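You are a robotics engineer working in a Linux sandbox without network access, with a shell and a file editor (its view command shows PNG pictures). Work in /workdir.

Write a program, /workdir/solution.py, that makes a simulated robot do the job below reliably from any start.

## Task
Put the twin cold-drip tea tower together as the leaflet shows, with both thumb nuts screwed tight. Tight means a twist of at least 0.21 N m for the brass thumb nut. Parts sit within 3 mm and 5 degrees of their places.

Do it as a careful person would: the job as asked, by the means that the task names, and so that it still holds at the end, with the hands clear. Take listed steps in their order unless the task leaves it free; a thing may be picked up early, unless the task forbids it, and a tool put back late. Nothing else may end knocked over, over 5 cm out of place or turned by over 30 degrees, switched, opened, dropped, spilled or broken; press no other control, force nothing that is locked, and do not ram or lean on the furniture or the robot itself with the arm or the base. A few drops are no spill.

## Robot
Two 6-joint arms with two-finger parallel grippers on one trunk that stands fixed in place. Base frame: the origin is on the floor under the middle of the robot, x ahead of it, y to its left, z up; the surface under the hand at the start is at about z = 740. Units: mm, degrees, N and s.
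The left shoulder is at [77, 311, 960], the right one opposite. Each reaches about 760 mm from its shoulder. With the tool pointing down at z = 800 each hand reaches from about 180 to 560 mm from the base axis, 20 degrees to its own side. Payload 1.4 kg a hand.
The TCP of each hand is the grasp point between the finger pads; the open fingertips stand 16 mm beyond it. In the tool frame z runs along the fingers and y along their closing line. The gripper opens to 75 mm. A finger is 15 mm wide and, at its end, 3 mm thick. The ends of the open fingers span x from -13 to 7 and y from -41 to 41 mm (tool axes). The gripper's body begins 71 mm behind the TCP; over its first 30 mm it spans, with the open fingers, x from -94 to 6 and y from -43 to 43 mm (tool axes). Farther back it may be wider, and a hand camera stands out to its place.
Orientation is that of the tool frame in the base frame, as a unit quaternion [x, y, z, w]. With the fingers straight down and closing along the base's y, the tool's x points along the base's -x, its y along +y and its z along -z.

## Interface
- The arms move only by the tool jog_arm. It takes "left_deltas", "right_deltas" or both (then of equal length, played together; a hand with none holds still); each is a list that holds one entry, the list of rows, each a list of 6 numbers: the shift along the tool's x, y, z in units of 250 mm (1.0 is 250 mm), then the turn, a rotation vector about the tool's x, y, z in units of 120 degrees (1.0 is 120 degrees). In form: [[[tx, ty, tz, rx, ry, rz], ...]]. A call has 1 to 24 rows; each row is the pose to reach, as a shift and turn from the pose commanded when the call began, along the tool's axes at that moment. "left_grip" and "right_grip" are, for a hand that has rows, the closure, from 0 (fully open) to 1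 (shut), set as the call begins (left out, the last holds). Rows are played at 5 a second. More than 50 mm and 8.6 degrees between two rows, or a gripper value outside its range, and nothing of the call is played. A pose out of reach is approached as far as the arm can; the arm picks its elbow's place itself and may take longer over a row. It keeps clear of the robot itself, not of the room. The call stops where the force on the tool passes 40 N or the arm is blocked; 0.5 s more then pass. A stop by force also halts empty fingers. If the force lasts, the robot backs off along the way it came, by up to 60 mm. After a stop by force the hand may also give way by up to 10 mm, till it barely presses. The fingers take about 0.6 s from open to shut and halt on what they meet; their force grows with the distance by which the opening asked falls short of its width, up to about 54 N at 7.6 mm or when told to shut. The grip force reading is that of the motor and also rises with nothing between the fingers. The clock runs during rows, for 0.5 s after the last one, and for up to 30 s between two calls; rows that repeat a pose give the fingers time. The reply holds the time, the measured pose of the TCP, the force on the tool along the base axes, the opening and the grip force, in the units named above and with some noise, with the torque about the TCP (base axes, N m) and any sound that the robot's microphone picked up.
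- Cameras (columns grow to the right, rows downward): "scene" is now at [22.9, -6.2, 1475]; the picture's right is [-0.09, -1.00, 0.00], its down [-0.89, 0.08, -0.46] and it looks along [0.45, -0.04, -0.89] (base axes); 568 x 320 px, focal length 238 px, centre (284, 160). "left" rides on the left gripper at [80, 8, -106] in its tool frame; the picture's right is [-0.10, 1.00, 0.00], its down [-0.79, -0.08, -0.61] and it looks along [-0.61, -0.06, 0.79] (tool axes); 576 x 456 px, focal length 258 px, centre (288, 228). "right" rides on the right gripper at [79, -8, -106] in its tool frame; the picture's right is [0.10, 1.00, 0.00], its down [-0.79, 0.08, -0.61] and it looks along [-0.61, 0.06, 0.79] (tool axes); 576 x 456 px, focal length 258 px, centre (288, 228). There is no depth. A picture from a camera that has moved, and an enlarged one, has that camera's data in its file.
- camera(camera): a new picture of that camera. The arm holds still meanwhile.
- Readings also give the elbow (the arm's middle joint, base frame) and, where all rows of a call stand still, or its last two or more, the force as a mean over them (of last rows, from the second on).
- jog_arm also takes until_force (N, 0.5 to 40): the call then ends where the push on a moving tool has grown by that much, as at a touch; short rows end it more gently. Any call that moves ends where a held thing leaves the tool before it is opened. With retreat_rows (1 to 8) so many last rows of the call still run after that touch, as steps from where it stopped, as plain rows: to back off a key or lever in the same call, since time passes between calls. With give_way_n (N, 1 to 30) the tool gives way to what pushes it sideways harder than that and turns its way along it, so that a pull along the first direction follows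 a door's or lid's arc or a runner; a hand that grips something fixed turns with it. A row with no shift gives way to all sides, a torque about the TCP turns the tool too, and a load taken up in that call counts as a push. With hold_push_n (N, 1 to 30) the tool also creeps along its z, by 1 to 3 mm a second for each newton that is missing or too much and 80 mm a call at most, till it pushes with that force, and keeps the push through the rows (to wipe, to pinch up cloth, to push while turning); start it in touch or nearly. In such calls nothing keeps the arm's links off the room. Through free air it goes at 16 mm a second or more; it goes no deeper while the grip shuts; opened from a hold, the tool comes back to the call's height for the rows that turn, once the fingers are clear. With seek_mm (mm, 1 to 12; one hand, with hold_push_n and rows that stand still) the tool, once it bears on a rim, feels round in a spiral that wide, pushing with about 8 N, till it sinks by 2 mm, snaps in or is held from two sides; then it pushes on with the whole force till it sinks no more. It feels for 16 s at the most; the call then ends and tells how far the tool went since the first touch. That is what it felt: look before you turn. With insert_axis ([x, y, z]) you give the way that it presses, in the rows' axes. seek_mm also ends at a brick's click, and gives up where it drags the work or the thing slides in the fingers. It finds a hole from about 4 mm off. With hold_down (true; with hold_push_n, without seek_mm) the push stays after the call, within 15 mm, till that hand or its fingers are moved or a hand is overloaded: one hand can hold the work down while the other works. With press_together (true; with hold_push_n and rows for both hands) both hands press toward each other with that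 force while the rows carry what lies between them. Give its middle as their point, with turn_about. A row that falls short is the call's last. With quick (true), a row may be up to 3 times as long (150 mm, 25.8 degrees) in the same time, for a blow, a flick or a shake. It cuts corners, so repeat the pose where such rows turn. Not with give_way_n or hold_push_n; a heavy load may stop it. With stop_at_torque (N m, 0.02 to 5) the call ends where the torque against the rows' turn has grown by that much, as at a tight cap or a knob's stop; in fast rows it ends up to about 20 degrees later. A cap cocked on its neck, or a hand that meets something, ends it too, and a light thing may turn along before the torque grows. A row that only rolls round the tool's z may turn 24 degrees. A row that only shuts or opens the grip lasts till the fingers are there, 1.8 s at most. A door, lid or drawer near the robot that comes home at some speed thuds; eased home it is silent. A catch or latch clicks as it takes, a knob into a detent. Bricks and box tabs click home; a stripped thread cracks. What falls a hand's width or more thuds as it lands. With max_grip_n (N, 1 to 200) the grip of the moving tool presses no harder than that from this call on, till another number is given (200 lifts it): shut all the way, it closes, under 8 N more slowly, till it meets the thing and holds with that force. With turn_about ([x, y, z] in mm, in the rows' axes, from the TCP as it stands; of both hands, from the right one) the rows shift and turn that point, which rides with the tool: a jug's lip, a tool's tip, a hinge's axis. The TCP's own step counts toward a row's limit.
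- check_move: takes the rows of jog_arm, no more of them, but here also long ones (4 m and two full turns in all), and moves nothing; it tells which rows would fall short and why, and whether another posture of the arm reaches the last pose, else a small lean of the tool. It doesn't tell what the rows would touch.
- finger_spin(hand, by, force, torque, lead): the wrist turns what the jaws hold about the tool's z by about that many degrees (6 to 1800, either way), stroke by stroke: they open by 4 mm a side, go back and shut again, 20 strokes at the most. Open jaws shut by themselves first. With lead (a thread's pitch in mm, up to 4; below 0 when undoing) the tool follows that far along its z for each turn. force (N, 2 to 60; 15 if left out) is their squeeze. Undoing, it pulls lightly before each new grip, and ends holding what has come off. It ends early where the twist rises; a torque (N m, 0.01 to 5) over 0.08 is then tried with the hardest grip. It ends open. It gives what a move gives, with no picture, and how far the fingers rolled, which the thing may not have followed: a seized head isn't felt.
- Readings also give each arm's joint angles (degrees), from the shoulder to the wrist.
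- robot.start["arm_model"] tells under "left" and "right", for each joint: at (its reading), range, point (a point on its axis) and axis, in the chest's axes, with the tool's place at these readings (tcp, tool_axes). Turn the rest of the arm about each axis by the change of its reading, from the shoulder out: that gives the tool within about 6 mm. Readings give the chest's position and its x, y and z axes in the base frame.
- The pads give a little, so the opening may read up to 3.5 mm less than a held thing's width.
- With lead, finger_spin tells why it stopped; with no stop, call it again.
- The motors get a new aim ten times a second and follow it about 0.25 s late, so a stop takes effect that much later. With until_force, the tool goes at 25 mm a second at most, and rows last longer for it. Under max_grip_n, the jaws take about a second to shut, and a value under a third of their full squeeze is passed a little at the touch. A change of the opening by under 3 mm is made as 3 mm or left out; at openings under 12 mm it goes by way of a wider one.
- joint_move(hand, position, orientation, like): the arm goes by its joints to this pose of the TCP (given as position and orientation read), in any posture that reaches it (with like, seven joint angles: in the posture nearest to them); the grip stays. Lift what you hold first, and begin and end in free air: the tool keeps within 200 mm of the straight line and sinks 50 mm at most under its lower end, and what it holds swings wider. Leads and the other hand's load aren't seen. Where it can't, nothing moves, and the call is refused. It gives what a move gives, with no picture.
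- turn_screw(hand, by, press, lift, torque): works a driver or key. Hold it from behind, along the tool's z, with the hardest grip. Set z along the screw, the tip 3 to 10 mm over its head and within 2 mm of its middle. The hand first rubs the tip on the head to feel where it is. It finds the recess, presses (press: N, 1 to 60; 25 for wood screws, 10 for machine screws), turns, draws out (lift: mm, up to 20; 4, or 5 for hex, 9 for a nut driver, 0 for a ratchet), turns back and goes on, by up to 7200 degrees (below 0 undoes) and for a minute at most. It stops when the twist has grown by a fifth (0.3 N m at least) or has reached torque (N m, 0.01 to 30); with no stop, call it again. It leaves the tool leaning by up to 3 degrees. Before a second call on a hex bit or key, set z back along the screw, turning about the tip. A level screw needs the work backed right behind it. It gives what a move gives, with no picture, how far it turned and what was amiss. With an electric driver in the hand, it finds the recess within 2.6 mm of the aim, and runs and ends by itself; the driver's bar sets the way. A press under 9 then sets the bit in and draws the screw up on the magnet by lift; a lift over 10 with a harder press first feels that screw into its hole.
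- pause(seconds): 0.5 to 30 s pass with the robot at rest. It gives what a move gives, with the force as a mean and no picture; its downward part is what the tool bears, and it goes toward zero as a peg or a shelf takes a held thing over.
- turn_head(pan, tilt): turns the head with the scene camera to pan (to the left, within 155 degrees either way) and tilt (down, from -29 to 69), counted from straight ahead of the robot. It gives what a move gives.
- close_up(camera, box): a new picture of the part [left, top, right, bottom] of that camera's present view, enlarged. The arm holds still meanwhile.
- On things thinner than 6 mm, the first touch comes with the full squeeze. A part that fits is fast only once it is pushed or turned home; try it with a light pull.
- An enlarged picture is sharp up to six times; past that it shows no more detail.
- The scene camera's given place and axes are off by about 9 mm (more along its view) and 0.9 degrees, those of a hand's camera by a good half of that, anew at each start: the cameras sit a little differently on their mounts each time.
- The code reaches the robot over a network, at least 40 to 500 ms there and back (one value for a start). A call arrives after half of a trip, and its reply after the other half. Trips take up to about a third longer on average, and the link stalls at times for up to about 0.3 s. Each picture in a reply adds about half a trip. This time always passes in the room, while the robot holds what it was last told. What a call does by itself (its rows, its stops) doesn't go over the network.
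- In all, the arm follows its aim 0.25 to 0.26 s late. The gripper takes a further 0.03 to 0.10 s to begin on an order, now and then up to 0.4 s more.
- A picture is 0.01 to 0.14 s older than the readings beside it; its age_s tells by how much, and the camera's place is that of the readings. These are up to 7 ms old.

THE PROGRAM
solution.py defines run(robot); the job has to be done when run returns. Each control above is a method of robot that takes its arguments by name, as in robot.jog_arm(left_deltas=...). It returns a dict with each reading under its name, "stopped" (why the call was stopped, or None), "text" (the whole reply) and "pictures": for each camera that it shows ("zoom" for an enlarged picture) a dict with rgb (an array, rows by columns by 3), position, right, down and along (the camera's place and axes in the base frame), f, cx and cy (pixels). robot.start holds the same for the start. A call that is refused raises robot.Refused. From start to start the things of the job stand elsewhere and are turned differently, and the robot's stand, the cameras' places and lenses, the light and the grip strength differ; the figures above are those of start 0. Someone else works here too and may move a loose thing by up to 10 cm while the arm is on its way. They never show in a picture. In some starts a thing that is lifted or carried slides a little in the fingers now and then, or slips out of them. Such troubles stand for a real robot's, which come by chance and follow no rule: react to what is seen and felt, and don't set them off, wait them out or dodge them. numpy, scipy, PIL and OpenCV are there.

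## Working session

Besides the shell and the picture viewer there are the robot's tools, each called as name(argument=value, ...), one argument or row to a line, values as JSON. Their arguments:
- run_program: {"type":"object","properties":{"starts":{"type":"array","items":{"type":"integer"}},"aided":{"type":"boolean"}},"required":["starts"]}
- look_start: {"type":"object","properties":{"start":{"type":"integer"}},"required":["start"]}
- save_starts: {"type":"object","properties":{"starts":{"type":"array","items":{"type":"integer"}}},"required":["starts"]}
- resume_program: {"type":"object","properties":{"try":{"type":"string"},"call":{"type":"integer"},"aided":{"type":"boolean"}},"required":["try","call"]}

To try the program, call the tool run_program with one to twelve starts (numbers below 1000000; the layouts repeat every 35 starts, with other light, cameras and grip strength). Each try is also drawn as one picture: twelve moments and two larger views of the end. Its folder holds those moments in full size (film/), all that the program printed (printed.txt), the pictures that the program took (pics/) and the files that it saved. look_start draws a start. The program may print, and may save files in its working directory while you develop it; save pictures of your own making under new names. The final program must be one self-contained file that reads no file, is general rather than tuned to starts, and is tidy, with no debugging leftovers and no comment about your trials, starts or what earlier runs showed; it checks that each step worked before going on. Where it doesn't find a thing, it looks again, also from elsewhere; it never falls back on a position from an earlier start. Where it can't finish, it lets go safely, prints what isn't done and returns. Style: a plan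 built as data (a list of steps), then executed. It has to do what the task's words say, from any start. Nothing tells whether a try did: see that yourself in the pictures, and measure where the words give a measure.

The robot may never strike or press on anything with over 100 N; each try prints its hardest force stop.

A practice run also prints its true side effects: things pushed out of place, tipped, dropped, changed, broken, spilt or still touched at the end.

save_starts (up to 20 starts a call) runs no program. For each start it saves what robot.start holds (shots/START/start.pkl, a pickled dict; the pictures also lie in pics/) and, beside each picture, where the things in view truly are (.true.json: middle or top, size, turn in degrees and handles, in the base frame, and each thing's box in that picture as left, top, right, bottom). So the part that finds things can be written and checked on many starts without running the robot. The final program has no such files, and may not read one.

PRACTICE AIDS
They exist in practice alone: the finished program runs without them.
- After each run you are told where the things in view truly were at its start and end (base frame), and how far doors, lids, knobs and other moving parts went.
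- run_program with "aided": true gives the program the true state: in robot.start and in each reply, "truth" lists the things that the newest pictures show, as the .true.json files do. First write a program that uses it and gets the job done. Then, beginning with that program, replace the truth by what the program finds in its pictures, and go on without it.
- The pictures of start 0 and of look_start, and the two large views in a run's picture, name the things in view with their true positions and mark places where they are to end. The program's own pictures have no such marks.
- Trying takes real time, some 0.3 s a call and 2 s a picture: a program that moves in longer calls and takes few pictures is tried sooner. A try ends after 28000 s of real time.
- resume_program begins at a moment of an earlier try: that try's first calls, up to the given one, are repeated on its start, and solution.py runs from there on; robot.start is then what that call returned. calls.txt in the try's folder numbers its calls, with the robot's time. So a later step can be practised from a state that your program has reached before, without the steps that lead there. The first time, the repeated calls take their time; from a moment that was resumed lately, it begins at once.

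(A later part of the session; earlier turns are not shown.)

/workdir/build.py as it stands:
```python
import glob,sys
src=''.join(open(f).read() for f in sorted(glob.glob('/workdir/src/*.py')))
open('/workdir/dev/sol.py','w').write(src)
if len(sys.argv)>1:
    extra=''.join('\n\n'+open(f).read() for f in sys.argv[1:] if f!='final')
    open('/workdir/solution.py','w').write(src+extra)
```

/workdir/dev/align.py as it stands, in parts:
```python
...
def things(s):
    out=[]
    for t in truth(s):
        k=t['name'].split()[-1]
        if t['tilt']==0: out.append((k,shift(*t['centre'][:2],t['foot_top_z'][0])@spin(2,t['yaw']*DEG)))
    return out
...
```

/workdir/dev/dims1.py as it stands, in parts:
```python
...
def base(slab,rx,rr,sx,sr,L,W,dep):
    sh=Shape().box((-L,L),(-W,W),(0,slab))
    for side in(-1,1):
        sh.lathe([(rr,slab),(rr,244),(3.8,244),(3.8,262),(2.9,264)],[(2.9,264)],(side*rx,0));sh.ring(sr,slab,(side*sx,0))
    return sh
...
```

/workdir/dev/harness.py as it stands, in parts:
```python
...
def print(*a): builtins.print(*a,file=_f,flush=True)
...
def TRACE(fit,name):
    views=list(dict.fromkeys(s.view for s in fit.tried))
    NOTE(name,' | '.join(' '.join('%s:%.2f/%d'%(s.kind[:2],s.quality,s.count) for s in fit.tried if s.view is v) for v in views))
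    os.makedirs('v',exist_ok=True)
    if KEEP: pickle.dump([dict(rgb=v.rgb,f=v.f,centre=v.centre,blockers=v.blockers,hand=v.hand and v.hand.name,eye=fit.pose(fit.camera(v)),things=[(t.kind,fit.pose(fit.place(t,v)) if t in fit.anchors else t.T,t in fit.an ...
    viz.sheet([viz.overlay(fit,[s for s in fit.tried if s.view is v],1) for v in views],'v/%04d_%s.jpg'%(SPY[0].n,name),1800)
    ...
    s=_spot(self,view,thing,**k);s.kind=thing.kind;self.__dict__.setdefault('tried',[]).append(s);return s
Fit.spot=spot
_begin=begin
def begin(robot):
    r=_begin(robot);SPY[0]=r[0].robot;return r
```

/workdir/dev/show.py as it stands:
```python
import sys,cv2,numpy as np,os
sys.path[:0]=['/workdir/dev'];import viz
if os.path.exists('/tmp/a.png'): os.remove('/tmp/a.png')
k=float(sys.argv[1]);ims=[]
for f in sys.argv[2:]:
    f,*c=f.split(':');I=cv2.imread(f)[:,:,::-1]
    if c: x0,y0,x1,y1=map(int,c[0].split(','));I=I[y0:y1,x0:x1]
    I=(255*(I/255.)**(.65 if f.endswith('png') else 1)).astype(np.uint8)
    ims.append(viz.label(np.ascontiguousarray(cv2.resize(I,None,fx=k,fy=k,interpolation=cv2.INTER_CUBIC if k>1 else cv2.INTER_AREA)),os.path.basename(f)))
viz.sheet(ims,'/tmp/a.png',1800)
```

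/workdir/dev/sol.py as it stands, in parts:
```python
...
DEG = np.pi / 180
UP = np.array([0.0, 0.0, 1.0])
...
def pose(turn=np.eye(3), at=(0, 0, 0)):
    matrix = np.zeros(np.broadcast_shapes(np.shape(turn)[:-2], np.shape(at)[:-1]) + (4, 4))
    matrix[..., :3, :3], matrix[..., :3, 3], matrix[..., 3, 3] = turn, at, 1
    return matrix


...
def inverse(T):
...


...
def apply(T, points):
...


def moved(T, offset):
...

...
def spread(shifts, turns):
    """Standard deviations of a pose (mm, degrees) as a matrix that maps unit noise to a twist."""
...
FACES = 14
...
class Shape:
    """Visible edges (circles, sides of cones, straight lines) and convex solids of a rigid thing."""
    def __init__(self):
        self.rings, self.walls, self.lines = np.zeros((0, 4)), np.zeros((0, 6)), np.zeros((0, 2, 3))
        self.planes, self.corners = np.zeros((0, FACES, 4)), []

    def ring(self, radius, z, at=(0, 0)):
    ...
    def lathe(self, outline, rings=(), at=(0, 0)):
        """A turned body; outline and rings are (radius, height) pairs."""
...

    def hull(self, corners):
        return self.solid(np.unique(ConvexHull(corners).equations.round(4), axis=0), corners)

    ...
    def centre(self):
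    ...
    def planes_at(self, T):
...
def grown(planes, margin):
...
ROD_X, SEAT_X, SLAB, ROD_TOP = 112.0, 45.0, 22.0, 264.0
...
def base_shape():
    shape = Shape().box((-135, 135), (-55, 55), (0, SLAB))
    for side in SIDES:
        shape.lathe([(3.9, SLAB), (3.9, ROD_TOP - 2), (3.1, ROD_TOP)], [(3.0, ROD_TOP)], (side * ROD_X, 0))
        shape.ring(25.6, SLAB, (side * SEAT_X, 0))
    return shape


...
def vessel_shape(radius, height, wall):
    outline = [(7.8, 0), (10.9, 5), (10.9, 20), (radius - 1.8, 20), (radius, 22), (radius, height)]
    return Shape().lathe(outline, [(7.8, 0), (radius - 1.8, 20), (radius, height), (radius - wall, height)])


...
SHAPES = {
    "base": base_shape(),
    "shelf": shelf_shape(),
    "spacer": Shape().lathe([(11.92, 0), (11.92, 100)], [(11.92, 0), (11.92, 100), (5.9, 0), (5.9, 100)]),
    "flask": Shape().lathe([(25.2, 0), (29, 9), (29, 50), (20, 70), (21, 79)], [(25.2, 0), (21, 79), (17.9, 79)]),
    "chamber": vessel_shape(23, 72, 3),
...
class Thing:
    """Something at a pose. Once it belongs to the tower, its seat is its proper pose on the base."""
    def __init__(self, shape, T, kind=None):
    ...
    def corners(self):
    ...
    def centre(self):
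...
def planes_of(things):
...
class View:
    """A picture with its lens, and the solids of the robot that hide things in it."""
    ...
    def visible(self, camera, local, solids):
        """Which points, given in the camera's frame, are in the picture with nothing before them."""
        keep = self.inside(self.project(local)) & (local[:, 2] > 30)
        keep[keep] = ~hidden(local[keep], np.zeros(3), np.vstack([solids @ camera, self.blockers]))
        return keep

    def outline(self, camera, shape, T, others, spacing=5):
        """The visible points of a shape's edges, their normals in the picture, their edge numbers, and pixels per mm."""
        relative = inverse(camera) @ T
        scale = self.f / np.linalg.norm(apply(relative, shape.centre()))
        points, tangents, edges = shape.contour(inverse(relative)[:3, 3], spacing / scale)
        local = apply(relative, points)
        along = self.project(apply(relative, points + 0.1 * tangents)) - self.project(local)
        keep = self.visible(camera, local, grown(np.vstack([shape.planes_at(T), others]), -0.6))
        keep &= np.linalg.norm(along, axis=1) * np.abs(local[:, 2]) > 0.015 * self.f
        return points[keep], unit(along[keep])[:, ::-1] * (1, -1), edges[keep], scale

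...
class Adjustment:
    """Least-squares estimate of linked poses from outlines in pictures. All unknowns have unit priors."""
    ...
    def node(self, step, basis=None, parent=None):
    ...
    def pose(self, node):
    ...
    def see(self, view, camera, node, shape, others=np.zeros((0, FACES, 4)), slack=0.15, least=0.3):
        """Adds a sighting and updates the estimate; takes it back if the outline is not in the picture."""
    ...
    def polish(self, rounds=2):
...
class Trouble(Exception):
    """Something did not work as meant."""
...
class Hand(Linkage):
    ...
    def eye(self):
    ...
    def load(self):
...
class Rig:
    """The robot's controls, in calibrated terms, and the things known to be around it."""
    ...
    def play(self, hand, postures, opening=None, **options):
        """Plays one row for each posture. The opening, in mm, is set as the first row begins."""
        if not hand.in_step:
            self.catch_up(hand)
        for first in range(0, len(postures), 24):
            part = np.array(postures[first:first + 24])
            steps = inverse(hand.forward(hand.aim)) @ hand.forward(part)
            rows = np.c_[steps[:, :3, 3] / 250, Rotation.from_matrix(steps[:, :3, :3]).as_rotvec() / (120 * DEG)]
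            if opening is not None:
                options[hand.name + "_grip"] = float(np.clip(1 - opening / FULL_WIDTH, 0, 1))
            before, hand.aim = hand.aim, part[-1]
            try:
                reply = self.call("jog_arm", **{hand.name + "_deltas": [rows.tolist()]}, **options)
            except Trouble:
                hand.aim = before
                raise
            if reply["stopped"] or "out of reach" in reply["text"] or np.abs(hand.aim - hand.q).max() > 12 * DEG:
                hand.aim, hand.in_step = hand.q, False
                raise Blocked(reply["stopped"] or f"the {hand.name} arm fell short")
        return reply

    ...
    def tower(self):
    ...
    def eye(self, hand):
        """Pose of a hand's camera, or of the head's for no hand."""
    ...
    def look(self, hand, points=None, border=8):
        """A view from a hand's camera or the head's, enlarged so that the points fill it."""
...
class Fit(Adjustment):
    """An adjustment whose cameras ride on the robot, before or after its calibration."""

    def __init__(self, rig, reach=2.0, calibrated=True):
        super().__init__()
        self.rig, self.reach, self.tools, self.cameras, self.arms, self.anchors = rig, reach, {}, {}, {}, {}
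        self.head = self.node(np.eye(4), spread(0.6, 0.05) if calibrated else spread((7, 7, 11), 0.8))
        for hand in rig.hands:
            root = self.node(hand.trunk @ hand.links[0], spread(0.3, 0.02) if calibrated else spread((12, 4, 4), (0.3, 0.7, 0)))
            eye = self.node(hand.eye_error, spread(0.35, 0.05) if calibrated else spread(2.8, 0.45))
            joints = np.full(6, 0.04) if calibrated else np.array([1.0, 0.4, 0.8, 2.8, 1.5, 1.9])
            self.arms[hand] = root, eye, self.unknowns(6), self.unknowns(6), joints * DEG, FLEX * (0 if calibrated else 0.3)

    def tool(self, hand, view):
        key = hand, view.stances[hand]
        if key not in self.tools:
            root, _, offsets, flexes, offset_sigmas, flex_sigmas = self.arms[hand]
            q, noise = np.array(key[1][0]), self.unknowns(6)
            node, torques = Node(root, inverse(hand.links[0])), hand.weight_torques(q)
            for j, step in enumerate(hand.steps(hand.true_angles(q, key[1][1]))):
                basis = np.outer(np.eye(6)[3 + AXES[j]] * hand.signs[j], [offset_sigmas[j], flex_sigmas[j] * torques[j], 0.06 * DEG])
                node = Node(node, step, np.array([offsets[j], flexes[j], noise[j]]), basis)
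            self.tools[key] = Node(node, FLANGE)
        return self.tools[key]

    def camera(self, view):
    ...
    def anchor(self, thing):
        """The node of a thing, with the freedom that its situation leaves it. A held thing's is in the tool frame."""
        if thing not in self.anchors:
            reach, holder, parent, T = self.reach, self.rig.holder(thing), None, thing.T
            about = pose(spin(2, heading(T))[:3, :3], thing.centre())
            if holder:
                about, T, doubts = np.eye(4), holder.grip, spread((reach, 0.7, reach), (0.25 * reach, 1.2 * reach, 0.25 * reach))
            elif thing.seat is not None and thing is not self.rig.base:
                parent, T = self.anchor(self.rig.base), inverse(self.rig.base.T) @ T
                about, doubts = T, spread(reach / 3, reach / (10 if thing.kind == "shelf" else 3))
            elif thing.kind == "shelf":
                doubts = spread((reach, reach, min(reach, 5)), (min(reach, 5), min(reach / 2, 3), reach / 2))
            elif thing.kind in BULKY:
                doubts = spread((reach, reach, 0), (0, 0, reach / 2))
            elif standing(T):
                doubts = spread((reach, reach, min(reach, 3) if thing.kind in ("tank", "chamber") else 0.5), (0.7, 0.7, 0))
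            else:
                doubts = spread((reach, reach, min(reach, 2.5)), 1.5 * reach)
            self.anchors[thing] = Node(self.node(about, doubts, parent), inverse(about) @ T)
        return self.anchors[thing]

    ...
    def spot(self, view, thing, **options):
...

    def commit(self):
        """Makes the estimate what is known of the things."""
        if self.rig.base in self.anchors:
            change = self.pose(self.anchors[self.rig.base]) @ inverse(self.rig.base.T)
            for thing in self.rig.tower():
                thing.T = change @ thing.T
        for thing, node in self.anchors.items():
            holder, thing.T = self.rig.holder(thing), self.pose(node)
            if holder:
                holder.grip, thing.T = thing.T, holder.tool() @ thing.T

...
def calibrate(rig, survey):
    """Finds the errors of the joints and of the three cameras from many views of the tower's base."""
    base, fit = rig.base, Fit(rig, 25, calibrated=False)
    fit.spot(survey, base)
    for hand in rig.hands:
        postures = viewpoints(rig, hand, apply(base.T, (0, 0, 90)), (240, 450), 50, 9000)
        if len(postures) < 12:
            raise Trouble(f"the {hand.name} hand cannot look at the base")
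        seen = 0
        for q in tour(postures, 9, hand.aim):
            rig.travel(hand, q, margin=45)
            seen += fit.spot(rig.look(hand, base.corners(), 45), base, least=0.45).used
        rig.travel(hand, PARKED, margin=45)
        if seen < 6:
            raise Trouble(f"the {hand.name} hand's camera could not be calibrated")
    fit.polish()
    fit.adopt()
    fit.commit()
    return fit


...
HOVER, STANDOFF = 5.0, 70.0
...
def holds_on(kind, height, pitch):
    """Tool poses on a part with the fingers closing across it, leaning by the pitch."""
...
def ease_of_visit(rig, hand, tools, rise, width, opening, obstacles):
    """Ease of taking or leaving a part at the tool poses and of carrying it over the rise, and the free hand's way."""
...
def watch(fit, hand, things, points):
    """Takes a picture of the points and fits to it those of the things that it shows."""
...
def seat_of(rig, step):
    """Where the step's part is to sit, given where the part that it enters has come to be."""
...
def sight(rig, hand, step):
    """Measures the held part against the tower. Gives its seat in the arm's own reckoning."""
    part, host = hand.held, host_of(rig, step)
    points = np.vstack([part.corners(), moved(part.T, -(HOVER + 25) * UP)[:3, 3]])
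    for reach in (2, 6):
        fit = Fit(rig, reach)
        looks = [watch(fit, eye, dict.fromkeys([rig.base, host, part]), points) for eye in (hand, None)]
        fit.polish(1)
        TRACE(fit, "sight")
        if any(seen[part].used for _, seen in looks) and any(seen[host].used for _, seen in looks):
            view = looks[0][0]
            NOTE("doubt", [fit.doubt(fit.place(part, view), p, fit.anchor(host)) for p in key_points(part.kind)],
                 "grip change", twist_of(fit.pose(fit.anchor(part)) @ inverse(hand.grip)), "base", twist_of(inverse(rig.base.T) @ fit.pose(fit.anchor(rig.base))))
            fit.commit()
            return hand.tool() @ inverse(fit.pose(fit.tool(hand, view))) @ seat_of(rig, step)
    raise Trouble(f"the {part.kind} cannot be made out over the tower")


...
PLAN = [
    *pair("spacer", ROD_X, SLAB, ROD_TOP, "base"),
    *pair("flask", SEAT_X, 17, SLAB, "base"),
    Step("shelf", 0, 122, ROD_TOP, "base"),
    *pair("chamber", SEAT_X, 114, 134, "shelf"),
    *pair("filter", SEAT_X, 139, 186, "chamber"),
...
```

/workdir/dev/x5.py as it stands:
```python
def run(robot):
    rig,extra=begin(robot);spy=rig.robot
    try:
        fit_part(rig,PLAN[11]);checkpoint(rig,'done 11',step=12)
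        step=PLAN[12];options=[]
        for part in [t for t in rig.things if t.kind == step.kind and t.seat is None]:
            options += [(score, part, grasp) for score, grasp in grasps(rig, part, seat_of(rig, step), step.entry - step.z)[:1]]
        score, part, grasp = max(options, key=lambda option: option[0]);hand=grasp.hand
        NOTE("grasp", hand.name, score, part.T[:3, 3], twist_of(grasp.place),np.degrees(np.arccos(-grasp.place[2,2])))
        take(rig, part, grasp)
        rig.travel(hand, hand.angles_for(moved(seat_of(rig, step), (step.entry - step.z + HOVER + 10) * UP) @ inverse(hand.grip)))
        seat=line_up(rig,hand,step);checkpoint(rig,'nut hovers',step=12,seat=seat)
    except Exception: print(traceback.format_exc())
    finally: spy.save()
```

resume_program(
  try="017_start17",
  call=404,
)

```text
start 17: the program ran to its end; ended at 885 s after 58 calls; force stops 0; side effects: drip shelf0 is still touched; picture: runs/018_start17/film.png
truly, at the start (base frame, mm): slate tower base middle [458.0, 9.0, 872.0], turned -87.0 degrees; walnut shelf middle [279.0, 335.0, 758.0], turned -81.0 degrees; walnut shelf middle [368.0, 349.0, 758.0], turned -81.0 degrees; bamboo spacer middle [462.0, 391.0, 798.0], turned -89.0 degrees; bamboo spacer middle [464.0, 271.0, 798.0], turned -89.0 degrees; glass flask middle [311.0, -123.0, 779.0], turned -149.0 degrees; amber leaf chamber middle [684.0, -355.0, 776.0], turned 83.0 degrees; steel filter middle [435.0, -189.0, 774.0], turned -118.0 degrees; blue water tank middle [284.0, -16.0, 786.0], turned 26.0 degrees; walnut lid middle [337.0, -256.0, 749.0], turned -81.0 degrees; bamboo spacer middle [463.0, 331.0, 798.0], turned -89.0 degrees; bamboo spacer middle [465.0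, 211.0, 798.0], turned -89.0 degrees; glass flask middle [594.0, -12.0, 779.0], turned -35.0 degrees; amber leaf chamber middle [257.0, -434.0, 776.0], turned -13.0 degrees; steel filter middle [302.0, -513.0, 774.0], turned 22.0 degrees; blue water tank middle [634.0, -264.0, 786.0], turned 72.0 degrees
truly, at the end (base frame, mm): slate tower base middle [458.0, 9.0, 872.0], turned -87.0 degrees; walnut shelf middle [469.0, 13.0, 1014.0], turned -81.0 degrees; walnut shelf middle [459.0, 9.0, 868.0], turned -87.0 degrees; bamboo spacer middle [452.0, 121.0, 924.0], turned -131.0 degrees; bamboo spacer middle [452.0, 121.0, 812.0], turned -116.0 degrees; glass flask middle [462.0, -36.0, 796.0], turned -146.0 degrees; amber leaf chamber middle [457.0, 55.0, 890.0], turned 104.0 degrees; steel filter middle [463.0, -35.0, 913.0], turned -145.0 degrees; blue water tank middle [284.0, -16.0, 786.0], turned 26.0 degrees; walnut lid middle [337.0, -256.0, 749.0], turned -81.0 degrees; drip needle middle [524.0, 272.0, 790.0], turned -89.0 degrees; bamboo spacer middle [465.0, -103.0, 924.0], turned -161.0 degrees; bamboo spacer middle [464.0, -102.0, 812.0], turned -147.0 degrees; glass flask middle [455.0, 53.0, 796.0], turned -22.0 degrees; amber leaf chamber middle [462.0, -36.0, 890.0], turned 49.0 degrees; steel filter middle [458.0, 56.0, 913.0], turned 69.0 degrees
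  r = _umath_linalg.det(a, signature=signature)
```

```bash
cd /workdir && cut -c1-190 runs/018_start17/out.txt | tail -42; ls runs/018_start17/v/*.jpg
```

```text
  #434 misses [[1.36 -1.5 5.31] [2.2 -1.44 3.33] [1.76 -1.25 3.85]]
  #439 sight ba:0.56/21 sh:0.78/58 | ba:0.00/0 sh:0.90/138
  #439 doubt [0.73 1.11 0.77] grip change [-0.17 0.13 -0.3 -0.08 -0.36 -0.1] base [0.33 -4.15 0.0 0.0 0.0 2.16]
  #439 misses [[-8.48 -1.68 -1.47] [-0.82 -0.84 -0.59] [-4.88 0.79 -0.87]]
  #440 lower 18.00 31.34 [1.12 4.69 30.88 -0.35 -0.23 -0.57] [7.0 0.4 5.8]
  #441 lower 18.00 31.66 [3.05 1.83 30.52 -0.85 -0.58 0.02] [-2.3 0.0 -0.1]
  #442 lower 18.00 32.82 [3.78 -0.27 31.08 -1.73 -0.89 0.29] [-5.3 -0.8 0.0]
  #443 lower 18.00 33.05 [1.98 -2.05 30.97 -1.78 -1.06 0.14] [0.7 0.1 1.6]
  #446 sight ba:0.72/25 sh:0.88/197 | ba:0.00/8 sh:0.89/137
  #446 doubt [0.62 0.62 0.64] grip change [-0.05 -0.43 0.2 0.02 1.54 -0.06] base [1.66 0.08 0.0 0.0 0.0 -0.19]
  #454 sight ba:0.72/27 sh:0.93/201 | ba:0.00/3 sh:0.90/137
  #454 doubt [0.64 0.64 0.65] grip change [-0.14 0.42 -0.3 0.13 -0.06 0.07] base [-2.5 -4.04 0.0 0.0 0.0 2.28]
  #454 misses [[-9.09 1.14 1.55] [-0.55 2.38 1.49] [-5.15 4.05 1.42]]
  #462 sight ba:0.82/27 sh:0.95/197 | ba:0.00/1 sh:0.87/138
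  #462 doubt [0.58 0.6 0.59] grip change [-0.5 0.07 -0.55 -0.27 -0.3 -0.16] base [-1.03 -4.94 0.0 0.0 0.0 2.63]
  #462 misses [[-11.35 1.29 1.55] [-1.69 3.13 1.74] [-7.01 4.8 1.75]]
Traceback (most recent call last):
  File "solution.py", line 1601, in run
    fit_part(rig,PLAN[11]);checkpoint(rig,'done 11',step=12)
    ~~~~~~~~^^^^^^^^^^^^^^
  File "solution.py", line 1498, in fit_part
    insert(rig, hand, step)
    ~~~~~~^^^^^^^^^^^^^^^^^
  File "solution.py", line 1450, in insert
    seat = line_up(rig, hand, step)
  File "solution.py", line 1410, in line_up
    rig.settle(hand, hover @ inverse(hand.grip), UP, 0.8 * play, apply(hand.grip, points))
    ~~~~~~~~~~^^^^^^^^^^^^^^^^^^^^^^^^^^^^^^^^^^^^^^^^^^^^^^^^^^^^^^^^^^^^^^^^^^^^^^^^^^^^
  File "solution.py", line 894, in settle
    self.play(hand, goal + hand.bias + np.outer([0.7, 1, 1, 0.75, 0.5, 0.3, 0.13, 0, 0], away))
    ~~~~~~~~~^^^^^^^^^^^^^^^^^^^^^^^^^^^^^^^^^^^^^^^^^^^^^^^^^^^^^^^^^^^^^^^^^^^^^^^^^^^^^^^^^^
  File "solution.py", line 766, in play
    rows = np.c_[steps[:, :3, 3] / 250, Rotation.from_matrix(steps[:, :3, :3]).as_rotvec() / (120 * DEG)]
                                        ~~~~~~~~~~~~~~~~~~~~^^^^^^^^^^^^^^^^^^
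  File "scipy/spatial/transform/_rotation.pyx", line 1159, in scipy.spatial.transform._rotation.Rotation.from_matrix
numpy.linalg.LinAlgError: SVD did not converge

runs/018_start17/v/0410_confirm.jpg
runs/018_start17/v/0419_sight.jpg
runs/018_start17/v/0426_sight.jpg
runs/018_start17/v/0434_sight.jpg
runs/018_start17/v/0439_sight.jpg
runs/018_start17/v/0446_sight.jpg
runs/018_start17/v/0454_sight.jpg
runs/018_start17/v/0462_sight.jpg
```

```bash
cd /workdir && head -14 runs/018_start17/out.txt | cut -c1-190;  python3 dev/show.py 0.75 runs/018_start17/v/{0419,0426,0439,0454}_sight.jpg
```

```text
  #404 grasp right 22.95 [279.35 335.95 752.14] [-34.97 0.0 12.36 0.0 124.0 0.0]
  #410 confirm sh:0.91/330 | sh:0.97/139
  #414 at grasp [0.35 -0.04 0.89 0.08 -0.03 0.01]
  #415 shut [-0.39 0.05 0.43 -0.07 0.05 -0.1] 55.60
  #419 sight ba:0.81/20 sh:0.79/58 | ba:0.00/5 sh:0.90/142
  #419 doubt [0.63 1.06 0.68] grip change [-0.96 -0.24 0.41 -0.09 -0.02 -0.12] base [-0.58 -0.68 0.0 0.0 0.0 -0.03]
  #426 sight ba:0.59/21 sh:0.82/60 | ba:0.00/2 sh:0.90/137
  #426 doubt [0.87 1.07 0.88] grip change [-0.23 -0.09 -0.29 0.02 0.01 0.07] base [1.91 -3.15 0.0 0.0 0.0 2.3]
  #426 misses [[-7.3 -3.54 -1.04] [1.88 -2.87 -0.61] [-2.89 -0.75 -0.51]]
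  #434 sight ba:0.72/17 sh:0.76/58 | ba:0.00/4 sh:0.88/138
  #434 doubt [0.75 1.12 0.78] grip change [0.46 -0.34 0.35 0.24 0.63 0.18] base [-0.11 0.09 0.0 0.0 0.0 -0.2]
  #434 misses [[1.36 -1.5 5.31] [2.2 -1.44 3.33] [1.76 -1.25 3.85]]
  #439 sight ba:0.56/21 sh:0.78/58 | ba:0.00/0 sh:0.90/138
  #439 doubt [0.73 1.11 0.77] grip change [-0.17 0.13 -0.3 -0.08 -0.36 -0.1] base [0.33 -4.15 0.0 0.0 0.0 2.16]
```

View /tmp/a.png

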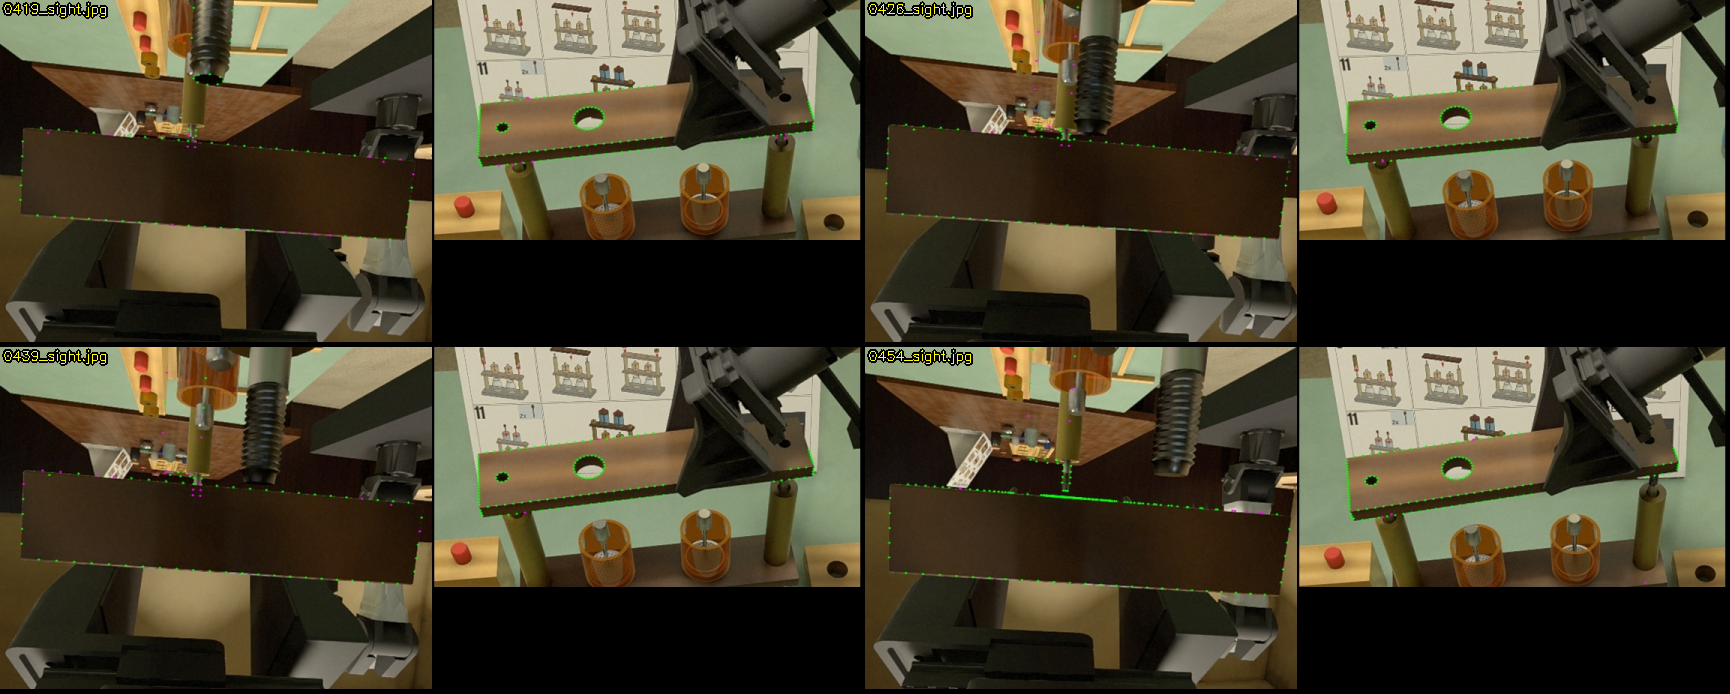

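```bash
cd /workdir && python3 - <<'E'
def sub(p,*pairs):
    p='/workdir/src/'+p;s=open(p).read()
    for a,b in zip(pairs[::2],pairs[1::2]):
        assert s.count(a)==1,(p,a,s.count(a));s=s.replace(a,b)
    open(p,'w').write(s)
open('/workdir/dev/ed.py','w').write('''def sub(p,*pairs):
    p='/workdir/src/'+p if '/' not in p else p;s=open(p).read()
    for a,b in zip(pairs[::2],pairs[1::2]):
        assert s.count(a)==1,(p,a,s.count(a));s=s.replace(a,b)
    open(p,'w').write(s)
''')
sub('20_shapes.py','''        self.planes, self.corners = np.zeros((0, FACES, 4)), []
''','''        self.planes, self.corners, self.see_through = np.zeros((0, FACES, 4)), [], 0.6
''','''    def hull(self, corners):''','''    def lined(self, radius, low, high, wall):
        """Adds the inner face of a transparent wall."""
        self.walls, self.see_through = np.vstack([self.walls, [0, 0, low, radius - wall, high, radius - wall]]), wall + 0.6
        return self.ring(radius - wall, high)

    def join(self, shape, T):
        """Adds another shape that stands upright at a pose."""
        x, y, z = apply(T, shape.centre()) - shape.centre()
        for ring in shape.rings:
            self.rings = np.vstack([self.rings, [*apply(T, ring[:3]), ring[3]]])
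        for wall in shape.walls:
            self.walls = np.vstack([self.walls, wall + (x, y, z, 0, z, 0)])
        self.lines = np.vstack([self.lines, apply(T, shape.lines)])
        self.planes = np.vstack([self.planes, grown(shape.planes_at(T), self.see_through - shape.see_through)])
        self.corners += [apply(T, corners) for corners in shape.corners]
        return self

    def hull(self, corners):''',
'''        shape.lathe([(3.9, SLAB), (3.9, ROD_TOP - 2), (3.1, ROD_TOP)], [(3.0, ROD_TOP)], (side * ROD_X, 0))''',
'''        shape.lathe([(3.95, SLAB), (3.95, 160), (3.95, 240), (3.7, 262), (3.1, ROD_TOP)], [(3.0, ROD_TOP)], (side * ROD_X, 0))''',
'''[(7.8, 0), (radius - 1.8, 20), (radius, height), (radius - wall, height)])''','''[(7.8, 0), (radius - 1.8, 20), (radius, height)]).lined(radius, 26, height, wall)''')
sub('30_fitting.py','local[:, 2] > 30','local[:, 2] > 18','grown(np.vstack([shape.planes_at(T), others]), -0.6)','np.vstack([grown(shape.planes_at(T), -shape.see_through), grown(others, -0.6)])')
sub('50_rig.py','''        if not hand.in_step:
''','''        if np.isnan(postures).any():
            raise Trouble(f"a move is out of the {hand.name} arm's reach")
        if not hand.in_step:
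''','''    def __init__(self, rig, reach=2.0, calibrated=True):
        super().__init__()
        self.rig, self.reach, self.tools, self.cameras, self.arms, self.anchors = rig, reach, {}, {}, {}, {}
''','''    def __init__(self, rig, reach=2.0, calibrated=True, base_reach=0.25):
        super().__init__()
        self.rig, self.reach, self.tools, self.cameras, self.arms, self.anchors = rig, reach, {}, {}, {}, {}
        self.base_reach, self.jitter = base_reach, (0.12 if calibrated else 0.06) * DEG
''','torques[j], 0.06 * DEG])','torques[j], self.jitter])',
'''            elif thing.seat is not None and thing is not self.rig.base:
''','''            elif thing is self.rig.base:
                doubts = spread((self.base_reach, self.base_reach, 0), (0, 0, self.base_reach / 3))
            elif thing.seat is not None:
''','''    def commit(self):''','''    def spot_tower(self, view, without=(), **options):
        """Fits all that is built so far as one shape."""
        shape, built = Shape(), [thing for thing in self.rig.tower() if thing not in without]
        for thing in built:
            shape.join(thing.shape, inverse(self.rig.base.T) @ thing.T)
        others = planes_of(t for t in self.rig.things if t not in built)
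        return self.see(view, self.camera(view), self.anchor(self.rig.base), shape, others, slack=0.25, **options)

    def commit(self):''')
sub('65_calibration.py','Fit(rig, 25, calibrated=False)','Fit(rig, calibrated=False, base_reach=25)')
sub('80_skills.py','''    points = np.vstack([part.corners(), moved(part.T, -(HOVER + 25) * UP)[:3, 3]])
    for reach in (2, 6):
        fit = Fit(rig, reach)
        looks = [watch(fit, eye, dict.fromkeys([rig.base, host, part]), points) for eye in (hand, None)]
        fit.polish(1)
        TRACE(fit, "sight")
        if any(seen[part].used for _, seen in looks) and any(seen[host].used for _, seen in looks):
            view = looks[0][0]
''','''    below = apply(rig.base.T, np.array([step.x, 0, step.entry - 20]) + 45 * np.vstack([np.eye(3), -np.eye(3)]))
    views = [rig.look(eye, np.vstack([part.corners(), below])) for eye in (hand, None)]
    for reach in (2, 6):
        fit, view = Fit(rig, reach), views[0]
        held = [fit.spot(v, part, least=0.45).used for v in views]
        for v in views:
            fit.spot_tower(v, {host} - {rig.base}, least=0.4)
        for v in views * (host is not rig.base):
            fit.spot(v, host, least=0.4)
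        fit.polish(1)
        TRACE(fit, "sight")
        if any(held):
''')
sub('/workdir/dev/harness.py','Fit.spot=spot\n','''Fit.spot=spot
_st=Fit.spot_tower
def spot_tower(self,view,*a,**k):
    s=_st(self,view,*a,**k);s.kind='TW';self.__dict__.setdefault('tried',[]).append(s);return s
Fit.spot_tower=spot_tower
''')
E
python3 build.py dev/harness.py dev/x5.py
cat > dev/t_lock.py <<'E'
import sys,pickle,glob;sys.path[:0]=['/workdir/dev','/workdir']
from sol import *
import sol
np.set_printoptions(precision=2,suppress=True,linewidth=170)
old=Shape().lathe([(7.8,0),(10.9,5),(10.9,20),(21.2,20),(23,22),(23,72)],[(7.8,0),(21.2,20),(23,72),(20,72)])
r=np.random.default_rng(0)
for f in sorted(glob.glob('/workdir/runs/017_start17/v/*.pkl')):
    d=pickle.load(open(f,'rb'))[0]
    for i,(k,T,a) in enumerate(d['things']):
        if a and k=='chamber':
            v=View(d['rgb'],d['f'],d['centre']+.5,d['blockers']);o=''
            for sh in(old,SHAPES[k]):
                P=[];Q=[]
                for n in range(8):
                    adj=Adjustment();node=adj.node(moved(T,r.normal(size=3)*(2,2,1)),spread(2,.7));s=adj.see(v,adj.node(d['eye']),node,sh,np.vstack([SHAPES[k2].planes_at(T2) for j,(k2,T2,_) in enumerate(d['things']) if j!=i]),least=0)
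                    P.append(apply(adj.pose(node),(0,0,50)));Q.append(s.quality)
                o+=' | spread %s q %.2f'%(np.ptp(P,axis=0),np.median(Q))
            print(f[-16:],o)
E
export OPENBLAS_NUM_THREADS=1; time python3 dev/t_lock.py
```

```text
0219_confirm.pkl  | spread [0.04 0.32 0.11] q 0.87 | spread [0.02 0.18 0.1 ] q 0.81
v/0228_sight.pkl  | spread [0.08 0.04 0.02] q 0.89 | spread [0.17 0.15 0.06] q 0.84
v/0232_sight.pkl  | spread [0.1  0.04 0.04] q 0.89 | spread [0.18 0.09 0.08] q 0.84
/0239_seated.pkl  | spread [0.22 0.1  0.1 ] q 0.91 | spread [0.42 0.28 0.14] q 0.90
0243_confirm.pkl  | spread [0.18 0.05 0.1 ] q 0.88 | spread [0.63 0.09 0.29] q 0.83
v/0252_sight.pkl  | spread [0.5  0.6  0.22] q 0.89 | spread [0.26 0.34 0.14] q 0.79
v/0257_sight.pkl  | spread [0.36 0.54 0.17] q 0.86 | spread [0.23 0.17 0.11] q 0.75
/0264_seated.pkl  | spread [6.65 5.33 1.59] q 0.79 | spread [4.49 3.91 1.1 ] q 0.74
v/0278_sight.pkl  | spread [0.5  0.3  0.17] q 0.85 | spread [1.29 0.61 0.47] q 0.84
v/0286_sight.pkl  | spread [0.9  0.94 0.23] q 0.86 | spread [0.32 0.29 0.11] q 0.82
v/0291_sight.pkl  | spread [1.37 1.3  0.35] q 0.84 | spread [2.7  1.96 0.74] q 0.79
v/0313_sight.pkl  | spread [0.18 0.31 0.08] q 0.87 | spread [1.47 2.55 0.74] q 0.83
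v/0321_sight.pkl  | spread [1.04 1.7  0.42] q 0.91 | spread [0.33 0.38 0.04] q 0.84
v/0327_sight.pkl  | spread [1.07 1.73 0.48] q 0.84 | spread [0.22 0.25 0.03] q 0.79
v/0334_sight.pkl  | spread [1.09 1.72 0.42] q 0.80 | spread [0.81 1.31 0.49] q 0.75Traceback (most recent call last):
  File "<stdin>", line 83, in <module>
  File "<stdin>", line 2, in sub
FileNotFoundError: [Errno 2] No such file or directory: '/workdir/src//workdir/dev/harness.py'

real	0m8.459s
user	0m7.588s
sys	0m0.214s
```

resume_program(
  try="017_start17",
  call=404,
)

```text
start 17: the program ran to its end; ended at 852 s after 45 calls; force stops 0; side effects: none; picture: runs/019_start17/film.png
truly, at the start (base frame, mm): slate tower base middle [458.0, 9.0, 872.0], turned -87.0 degrees; walnut shelf middle [279.0, 335.0, 758.0], turned -81.0 degrees; walnut shelf middle [368.0, 349.0, 758.0], turned -81.0 degrees; bamboo spacer middle [462.0, 391.0, 798.0], turned -89.0 degrees; bamboo spacer middle [464.0, 271.0, 798.0], turned -89.0 degrees; glass flask middle [311.0, -123.0, 779.0], turned -149.0 degrees; amber leaf chamber middle [684.0, -355.0, 776.0], turned 83.0 degrees; steel filter middle [435.0, -189.0, 774.0], turned -118.0 degrees; blue water tank middle [284.0, -16.0, 786.0], turned 26.0 degrees; walnut lid middle [337.0, -256.0, 749.0], turned -81.0 degrees; bamboo spacer middle [463.0, 331.0, 798.0], turned -89.0 degrees; bamboo spacer middle [465.0, 211.0, 798.0], turned -89.0 degrees; glass flask middle [594.0, -12.0, 779.0], turned -35.0 degrees; amber leaf chamber middle [257.0, -434.0, 776.0], turned -13.0 degrees; steel filter middle [302.0, -513.0, 774.0], turned 22.0 degrees; blue water tank middle [634.0, -264.0, 786.0], turned 72.0 degrees
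truly, at the end (base frame, mm): slate tower base middle [458.0, 9.0, 872.0], turned -87.0 degrees; walnut shelf middle [459.0, 9.0, 980.0], turned -87.0 degrees; walnut shelf middle [459.0, 9.0, 868.0], turned -87.0 degrees; bamboo spacer middle [452.0, 121.0, 924.0], turned -131.0 degrees; bamboo spacer middle [452.0, 121.0, 812.0], turned -116.0 degrees; glass flask middle [462.0, -36.0, 796.0], turned -146.0 degrees; amber leaf chamber middle [457.0, 55.0, 890.0], turned 104.0 degrees; steel filter middle [463.0, -35.0, 913.0], turned -145.0 degrees; blue water tank middle [284.0, -16.0, 786.0], turned 26.0 degrees; walnut lid middle [337.0, -256.0, 749.0], turned -81.0 degrees; drip needle middle [524.0, 272.0, 790.0], turned -89.0 degrees; bamboo spacer middle [465.0, -103.0, 924.0], turned -161.0 degrees; bamboo spacer middle [464.0, -102.0, 812.0], turned -147.0 degrees; glass flask middle [455.0, 53.0, 796.0], turned -22.0 degrees; amber leaf chamber middle [462.0, -36.0, 890.0], turned 49.0 degrees; steel filter middle [458.0, 56.0, 913.0], turned 69.0 degrees
```

```bash
cd /workdir && python3 - <<'E'
import sys;sys.path[:0]=['dev'];from ed import sub
sub('/workdir/dev/harness.py','Fit.spot=spot\n','''Fit.spot=spot
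_st=Fit.spot_tower
def spot_tower(self,view,*a,**k):
    s=_st(self,view,*a,**k);s.kind='TW';self.__dict__.setdefault('tried',[]).append(s);return s
Fit.spot_tower=spot_tower
''')
E
cut -c1-190 runs/019_start17/out.txt; python3 dev/show.py 0.75 $(ls runs/019_start17/v/*.jpg | tail -4)
```

```text
  #404 grasp right 22.95 [279.35 335.95 752.14] [-34.97 0.0 12.36 0.0 124.0 0.0]
  #410 confirm sh:0.88/329 | sh:0.97/137
  #414 at grasp [0.18 -0.38 0.48 0.04 -0.3 -0.2]
  #415 shut [-0.03 -0.95 0.84 0.04 -0.3 -0.2] 55.60
  #419 sight sh:0.78/58 | sh:0.91/147
  #419 doubt [0.14 0.79 0.46] grip change [-0.68 -0.42 0.15 -0.32 -0.08 0.34] base [-0.14 -0.0 0.0 0.0 0.0 -0.02]
  #427 sight sh:0.89/203 | sh:0.90/141
  #427 doubt [0.12 0.3 0.2] grip change [0.67 -0.3 0.72 0.22 3.84 -0.31] base [-0.09 0.01 0.0 0.0 0.0 -0.03]
  #427 misses [[2.83 -1.14 8.39] [3.71 -1.46 -4.94] [3.28 -1.15 0.55]]
  #435 sight sh:0.87/203 | sh:0.89/141
  #435 doubt [0.12 0.31 0.2] grip change [0.09 -0.06 -0.03 -0.01 0.04 -0.11] base [-0.1 -0.03 0.0 0.0 0.0 0.01]
  #435 misses [[1.04 -0.16 0.31] [1.39 -0.14 -0.89] [1.21 -0.06 -0.52]]
  #442 sight sh:0.84/197 | sh:0.91/141
  #442 doubt [0.11 0.31 0.2] grip change [0.09 -0.23 -0.04 0.13 -0.04 0.09] base [-0.05 -0.01 0.0 0.0 0.0 -0.05]
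  #442 misses [[0.24 -0.19 -1.77] [-0.05 -0.21 -1.51] [0.1 -0.28 -1.59]]
  #443 lower 18.00 18.97 [-1.08 -0.04 18.76 0.09 -0.11 0.01] [1.7 0.1 0.6]
  #444 lower -8.00 0.63 [2.55 1.04 -0.04 -0.84 -0.35 0.03] [-8.0 -2.5 -1.5]
  #449 seated ba:0.64/48 sh:0.86/229 | ba:0.67/27 sh:0.91/195
  #449 seated [-0.26 -0.51 -0.12 0.2 -0.03 -0.12]
CK done 11 [#449 t852 real94]
Traceback (most recent call last):
  File "solution.py", line 1639, in run
    score, part, grasp = max(options, key=lambda option: option[0]);hand=grasp.hand
                         ~~~^^^^^^^^^^^^^^^^^^^^^^^^^^^^^^^^^^^^^^^
ValueError: max() iterable argument is empty
```

View /tmp/a.png

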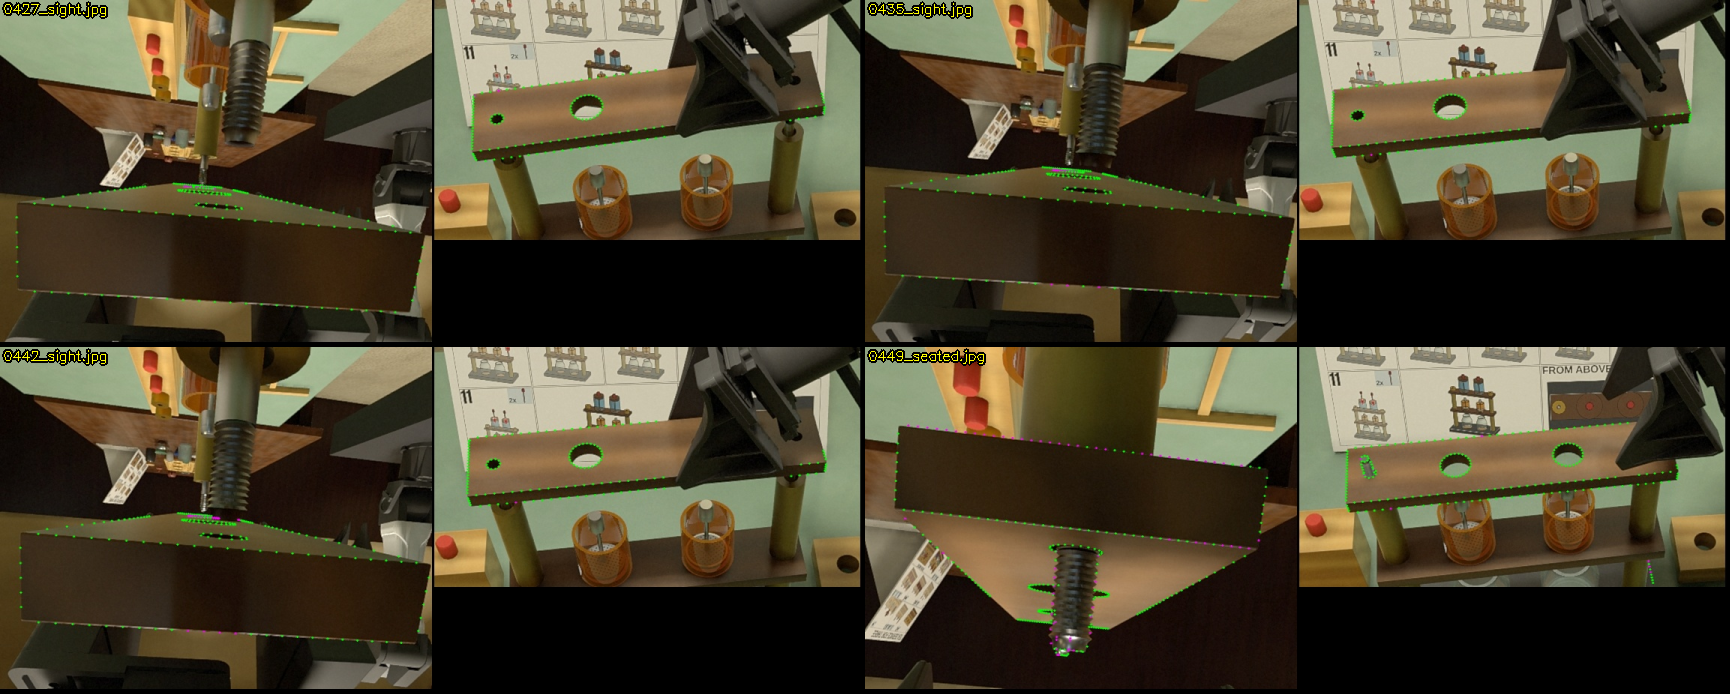

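```bash
cd /workdir && cat > dev/off.py <<'E'
# offline rig from a checkpoint
import sys,pickle,time;sys.path[:0]=['/workdir/dev','/workdir']
from sol import *
np.set_printoptions(precision=1,suppress=True,linewidth=170)
def rig_of(path):
    st=pickle.load(open(path,'rb'))
    class R: start=st['start']
    rig=Rig(R);rig.head_lens,rig.head_error=st['head_lens'],st['head_error']
    for d in st['things']:
        t=Thing(SHAPES[d['kind']],d['T'],d['kind']);t.__dict__.update(d);rig.things.append(t)
    rig.base=rig.things[st['base']]
    for h,d in zip(rig.hands,st['hands']): h.__dict__.update(d);h.held=None if d['held'] is None else rig.things[d['held']]
    return rig
E
cat > /tmp/t.py <<'E'
import sys;sys.path[:0]=['/workdir/dev']
from off import *
rig=rig_of('/workdir/runs/019_start17/ck_0449.pkl');st=PLAN[12];target=seat_of(rig,st)
part=[t for t in rig.things if t.kind=='nut'][0];around=[t for t in rig.things if t is not part];print(part.T[:3,3],target[:3,3])
for hand in rig.hands:
  for pitch in range(20,90,10):
    holds=holds_on('nut',13.5,pitch*DEG)
    picks,_=ease_of_visit(rig,hand,part.T@holds,40,30,50,around);places,_=ease_of_visit(rig,hand,target@holds,36,30,42,around)
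    print(hand.name,pitch,''.join('#' if p>0 else '.' for p in picks),''.join('#' if p>0 else '.' for p in places))
E
python3 /tmp/t.py
```

```text
[523.  391.4 820. ] [ 464.4 -102.6  986. ]
left 20 .#############.......... ........................
left 30 .############........... ........................
left 40 .############........... ........................
left 50 ..###########........... .............#####......
left 60 ..#########............. ..............#####.....
left 70 ..#########............. ..............#####.....
left 80 ..#######.#............. ..............######....
right 20 ........................ ........................
right 30 ........................ .................######.
right 40 ........................ ................########
right 50 ........................ ................########
right 60 ........................ ................########
right 70 ........................ #..............#########
right 80 ........................ ...............#########
```

```bash
cd /workdir && sed -i 's/fit_part(rig,PLAN\[11\]);checkpoint(rig,.done 11.,step=12)/pass/; s/step=PLAN\[12\]/step=PLAN[13]/' dev/x5.py && echo /workdir/runs/019_start17/ck_0449.pkl > dev/resume.txt && python3 build.py dev/harness.py dev/x5.py
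```

```text
(no output)
```

resume_program(
  try="019_start17",
  call=449,
)

```text
start 17: the program ran to its end; ended at 906 s after 28 calls; force stops 0; side effects: drip nut1 is still touched; picture: runs/020_start17/film.png
truly, at the start (base frame, mm): slate tower base middle [458.0, 9.0, 872.0], turned -87.0 degrees; walnut shelf middle [279.0, 335.0, 758.0], turned -81.0 degrees; walnut shelf middle [368.0, 349.0, 758.0], turned -81.0 degrees; bamboo spacer middle [462.0, 391.0, 798.0], turned -89.0 degrees; bamboo spacer middle [464.0, 271.0, 798.0], turned -89.0 degrees; glass flask middle [311.0, -123.0, 779.0], turned -149.0 degrees; amber leaf chamber middle [684.0, -355.0, 776.0], turned 83.0 degrees; steel filter middle [435.0, -189.0, 774.0], turned -118.0 degrees; blue water tank middle [284.0, -16.0, 786.0], turned 26.0 degrees; walnut lid middle [337.0, -256.0, 749.0], turned -81.0 degrees; bamboo spacer middle [463.0, 331.0, 798.0], turned -89.0 degrees; bamboo spacer middle [465.0, 211.0, 798.0], turned -89.0 degrees; glass flask middle [594.0, -12.0, 779.0], turned -35.0 degrees; amber leaf chamber middle [257.0, -434.0, 776.0], turned -13.0 degrees; steel filter middle [302.0, -513.0, 774.0], turned 22.0 degrees; blue water tank middle [634.0, -264.0, 786.0], turned 72.0 degrees
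truly, at the end (base frame, mm): slate tower base middle [458.0, 9.0, 872.0], turned -87.0 degrees; walnut shelf middle [459.0, 9.0, 980.0], turned -87.0 degrees; walnut shelf middle [459.0, 9.0, 868.0], turned -87.0 degrees; bamboo spacer middle [452.0, 121.0, 924.0], turned -131.0 degrees; bamboo spacer middle [452.0, 121.0, 812.0], turned -116.0 degrees; glass flask middle [462.0, -36.0, 796.0], turned -146.0 degrees; amber leaf chamber middle [457.0, 55.0, 890.0], turned 104.0 degrees; steel filter middle [463.0, -35.0, 913.0], turned -145.0 degrees; blue water tank middle [284.0, -16.0, 786.0], turned 26.0 degrees; walnut lid middle [337.0, -256.0, 749.0], turned -81.0 degrees; bamboo spacer middle [465.0, -103.0, 924.0], turned -161.0 degrees; bamboo spacer middle [464.0, -102.0, 812.0], turned -147.0 degrees; glass flask middle [455.0, 53.0, 796.0], turned -22.0 degrees; amber leaf chamber middle [462.0, -36.0, 890.0], turned 49.0 degrees; steel filter middle [458.0, 56.0, 913.0], turned 69.0 degrees; blue water tank middle [634.0, -264.0, 786.0], turned 72.0 degrees
```

```bash
cd /workdir && cut -c1-190 runs/020_start17/out.txt; python3 dev/show.py 0.75 $(ls runs/020_start17/v/*.jpg | sed -n '1p;$p')
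```

```text
  #449 grasp left 21.13 [523.54 331.4 820.0] [0.0 5.64 15.55 83.74 83.74 -58.63] 70.00
  #455 confirm nu:0.70/156 | nu:0.00/0
  #458 at grasp [-1.5 0.18 1.64 -0.09 -0.35 -0.02]
  #459 shut [-1.37 -0.11 1.58 -0.09 -0.19 0.0] 28.00
  #463 sight nu:0.90/93 TW:0.78/143 | nu:0.00/0 TW:0.70/348
  #463 doubt [0.8 1.15] grip change [-0.77 0.73 0.84 -0.06 0.56 0.08] base [-0.03 -0.08 0.0 0.0 0.0 0.02]
  #469 sight nu:0.90/93 TW:0.81/142 | nu:0.00/0 TW:0.69/336
  #469 doubt [0.8 1.14] grip change [-0.08 0.08 0.63 -0.02 0.12 0.04] base [0.02 -0.04 0.0 0.0 0.0 -0.01]
  #469 misses [[0.54 -0.18 -0.94] [0.81 -0.13 -0.94]]
  #477 sight nu:0.91/93 TW:0.80/138 | nu:0.00/0 TW:0.70/338
  #477 doubt [0.8 1.12] grip change [-0.55 0.23 -0.15 -0.03 0.15 0.04] base [0.01 -0.04 0.0 0.0 0.0 -0.01]
  #477 misses [[-0.02 0.64 0.25] [0.11 0.61 0.25]]
CK nut hovers [#477 t906 real147]
```

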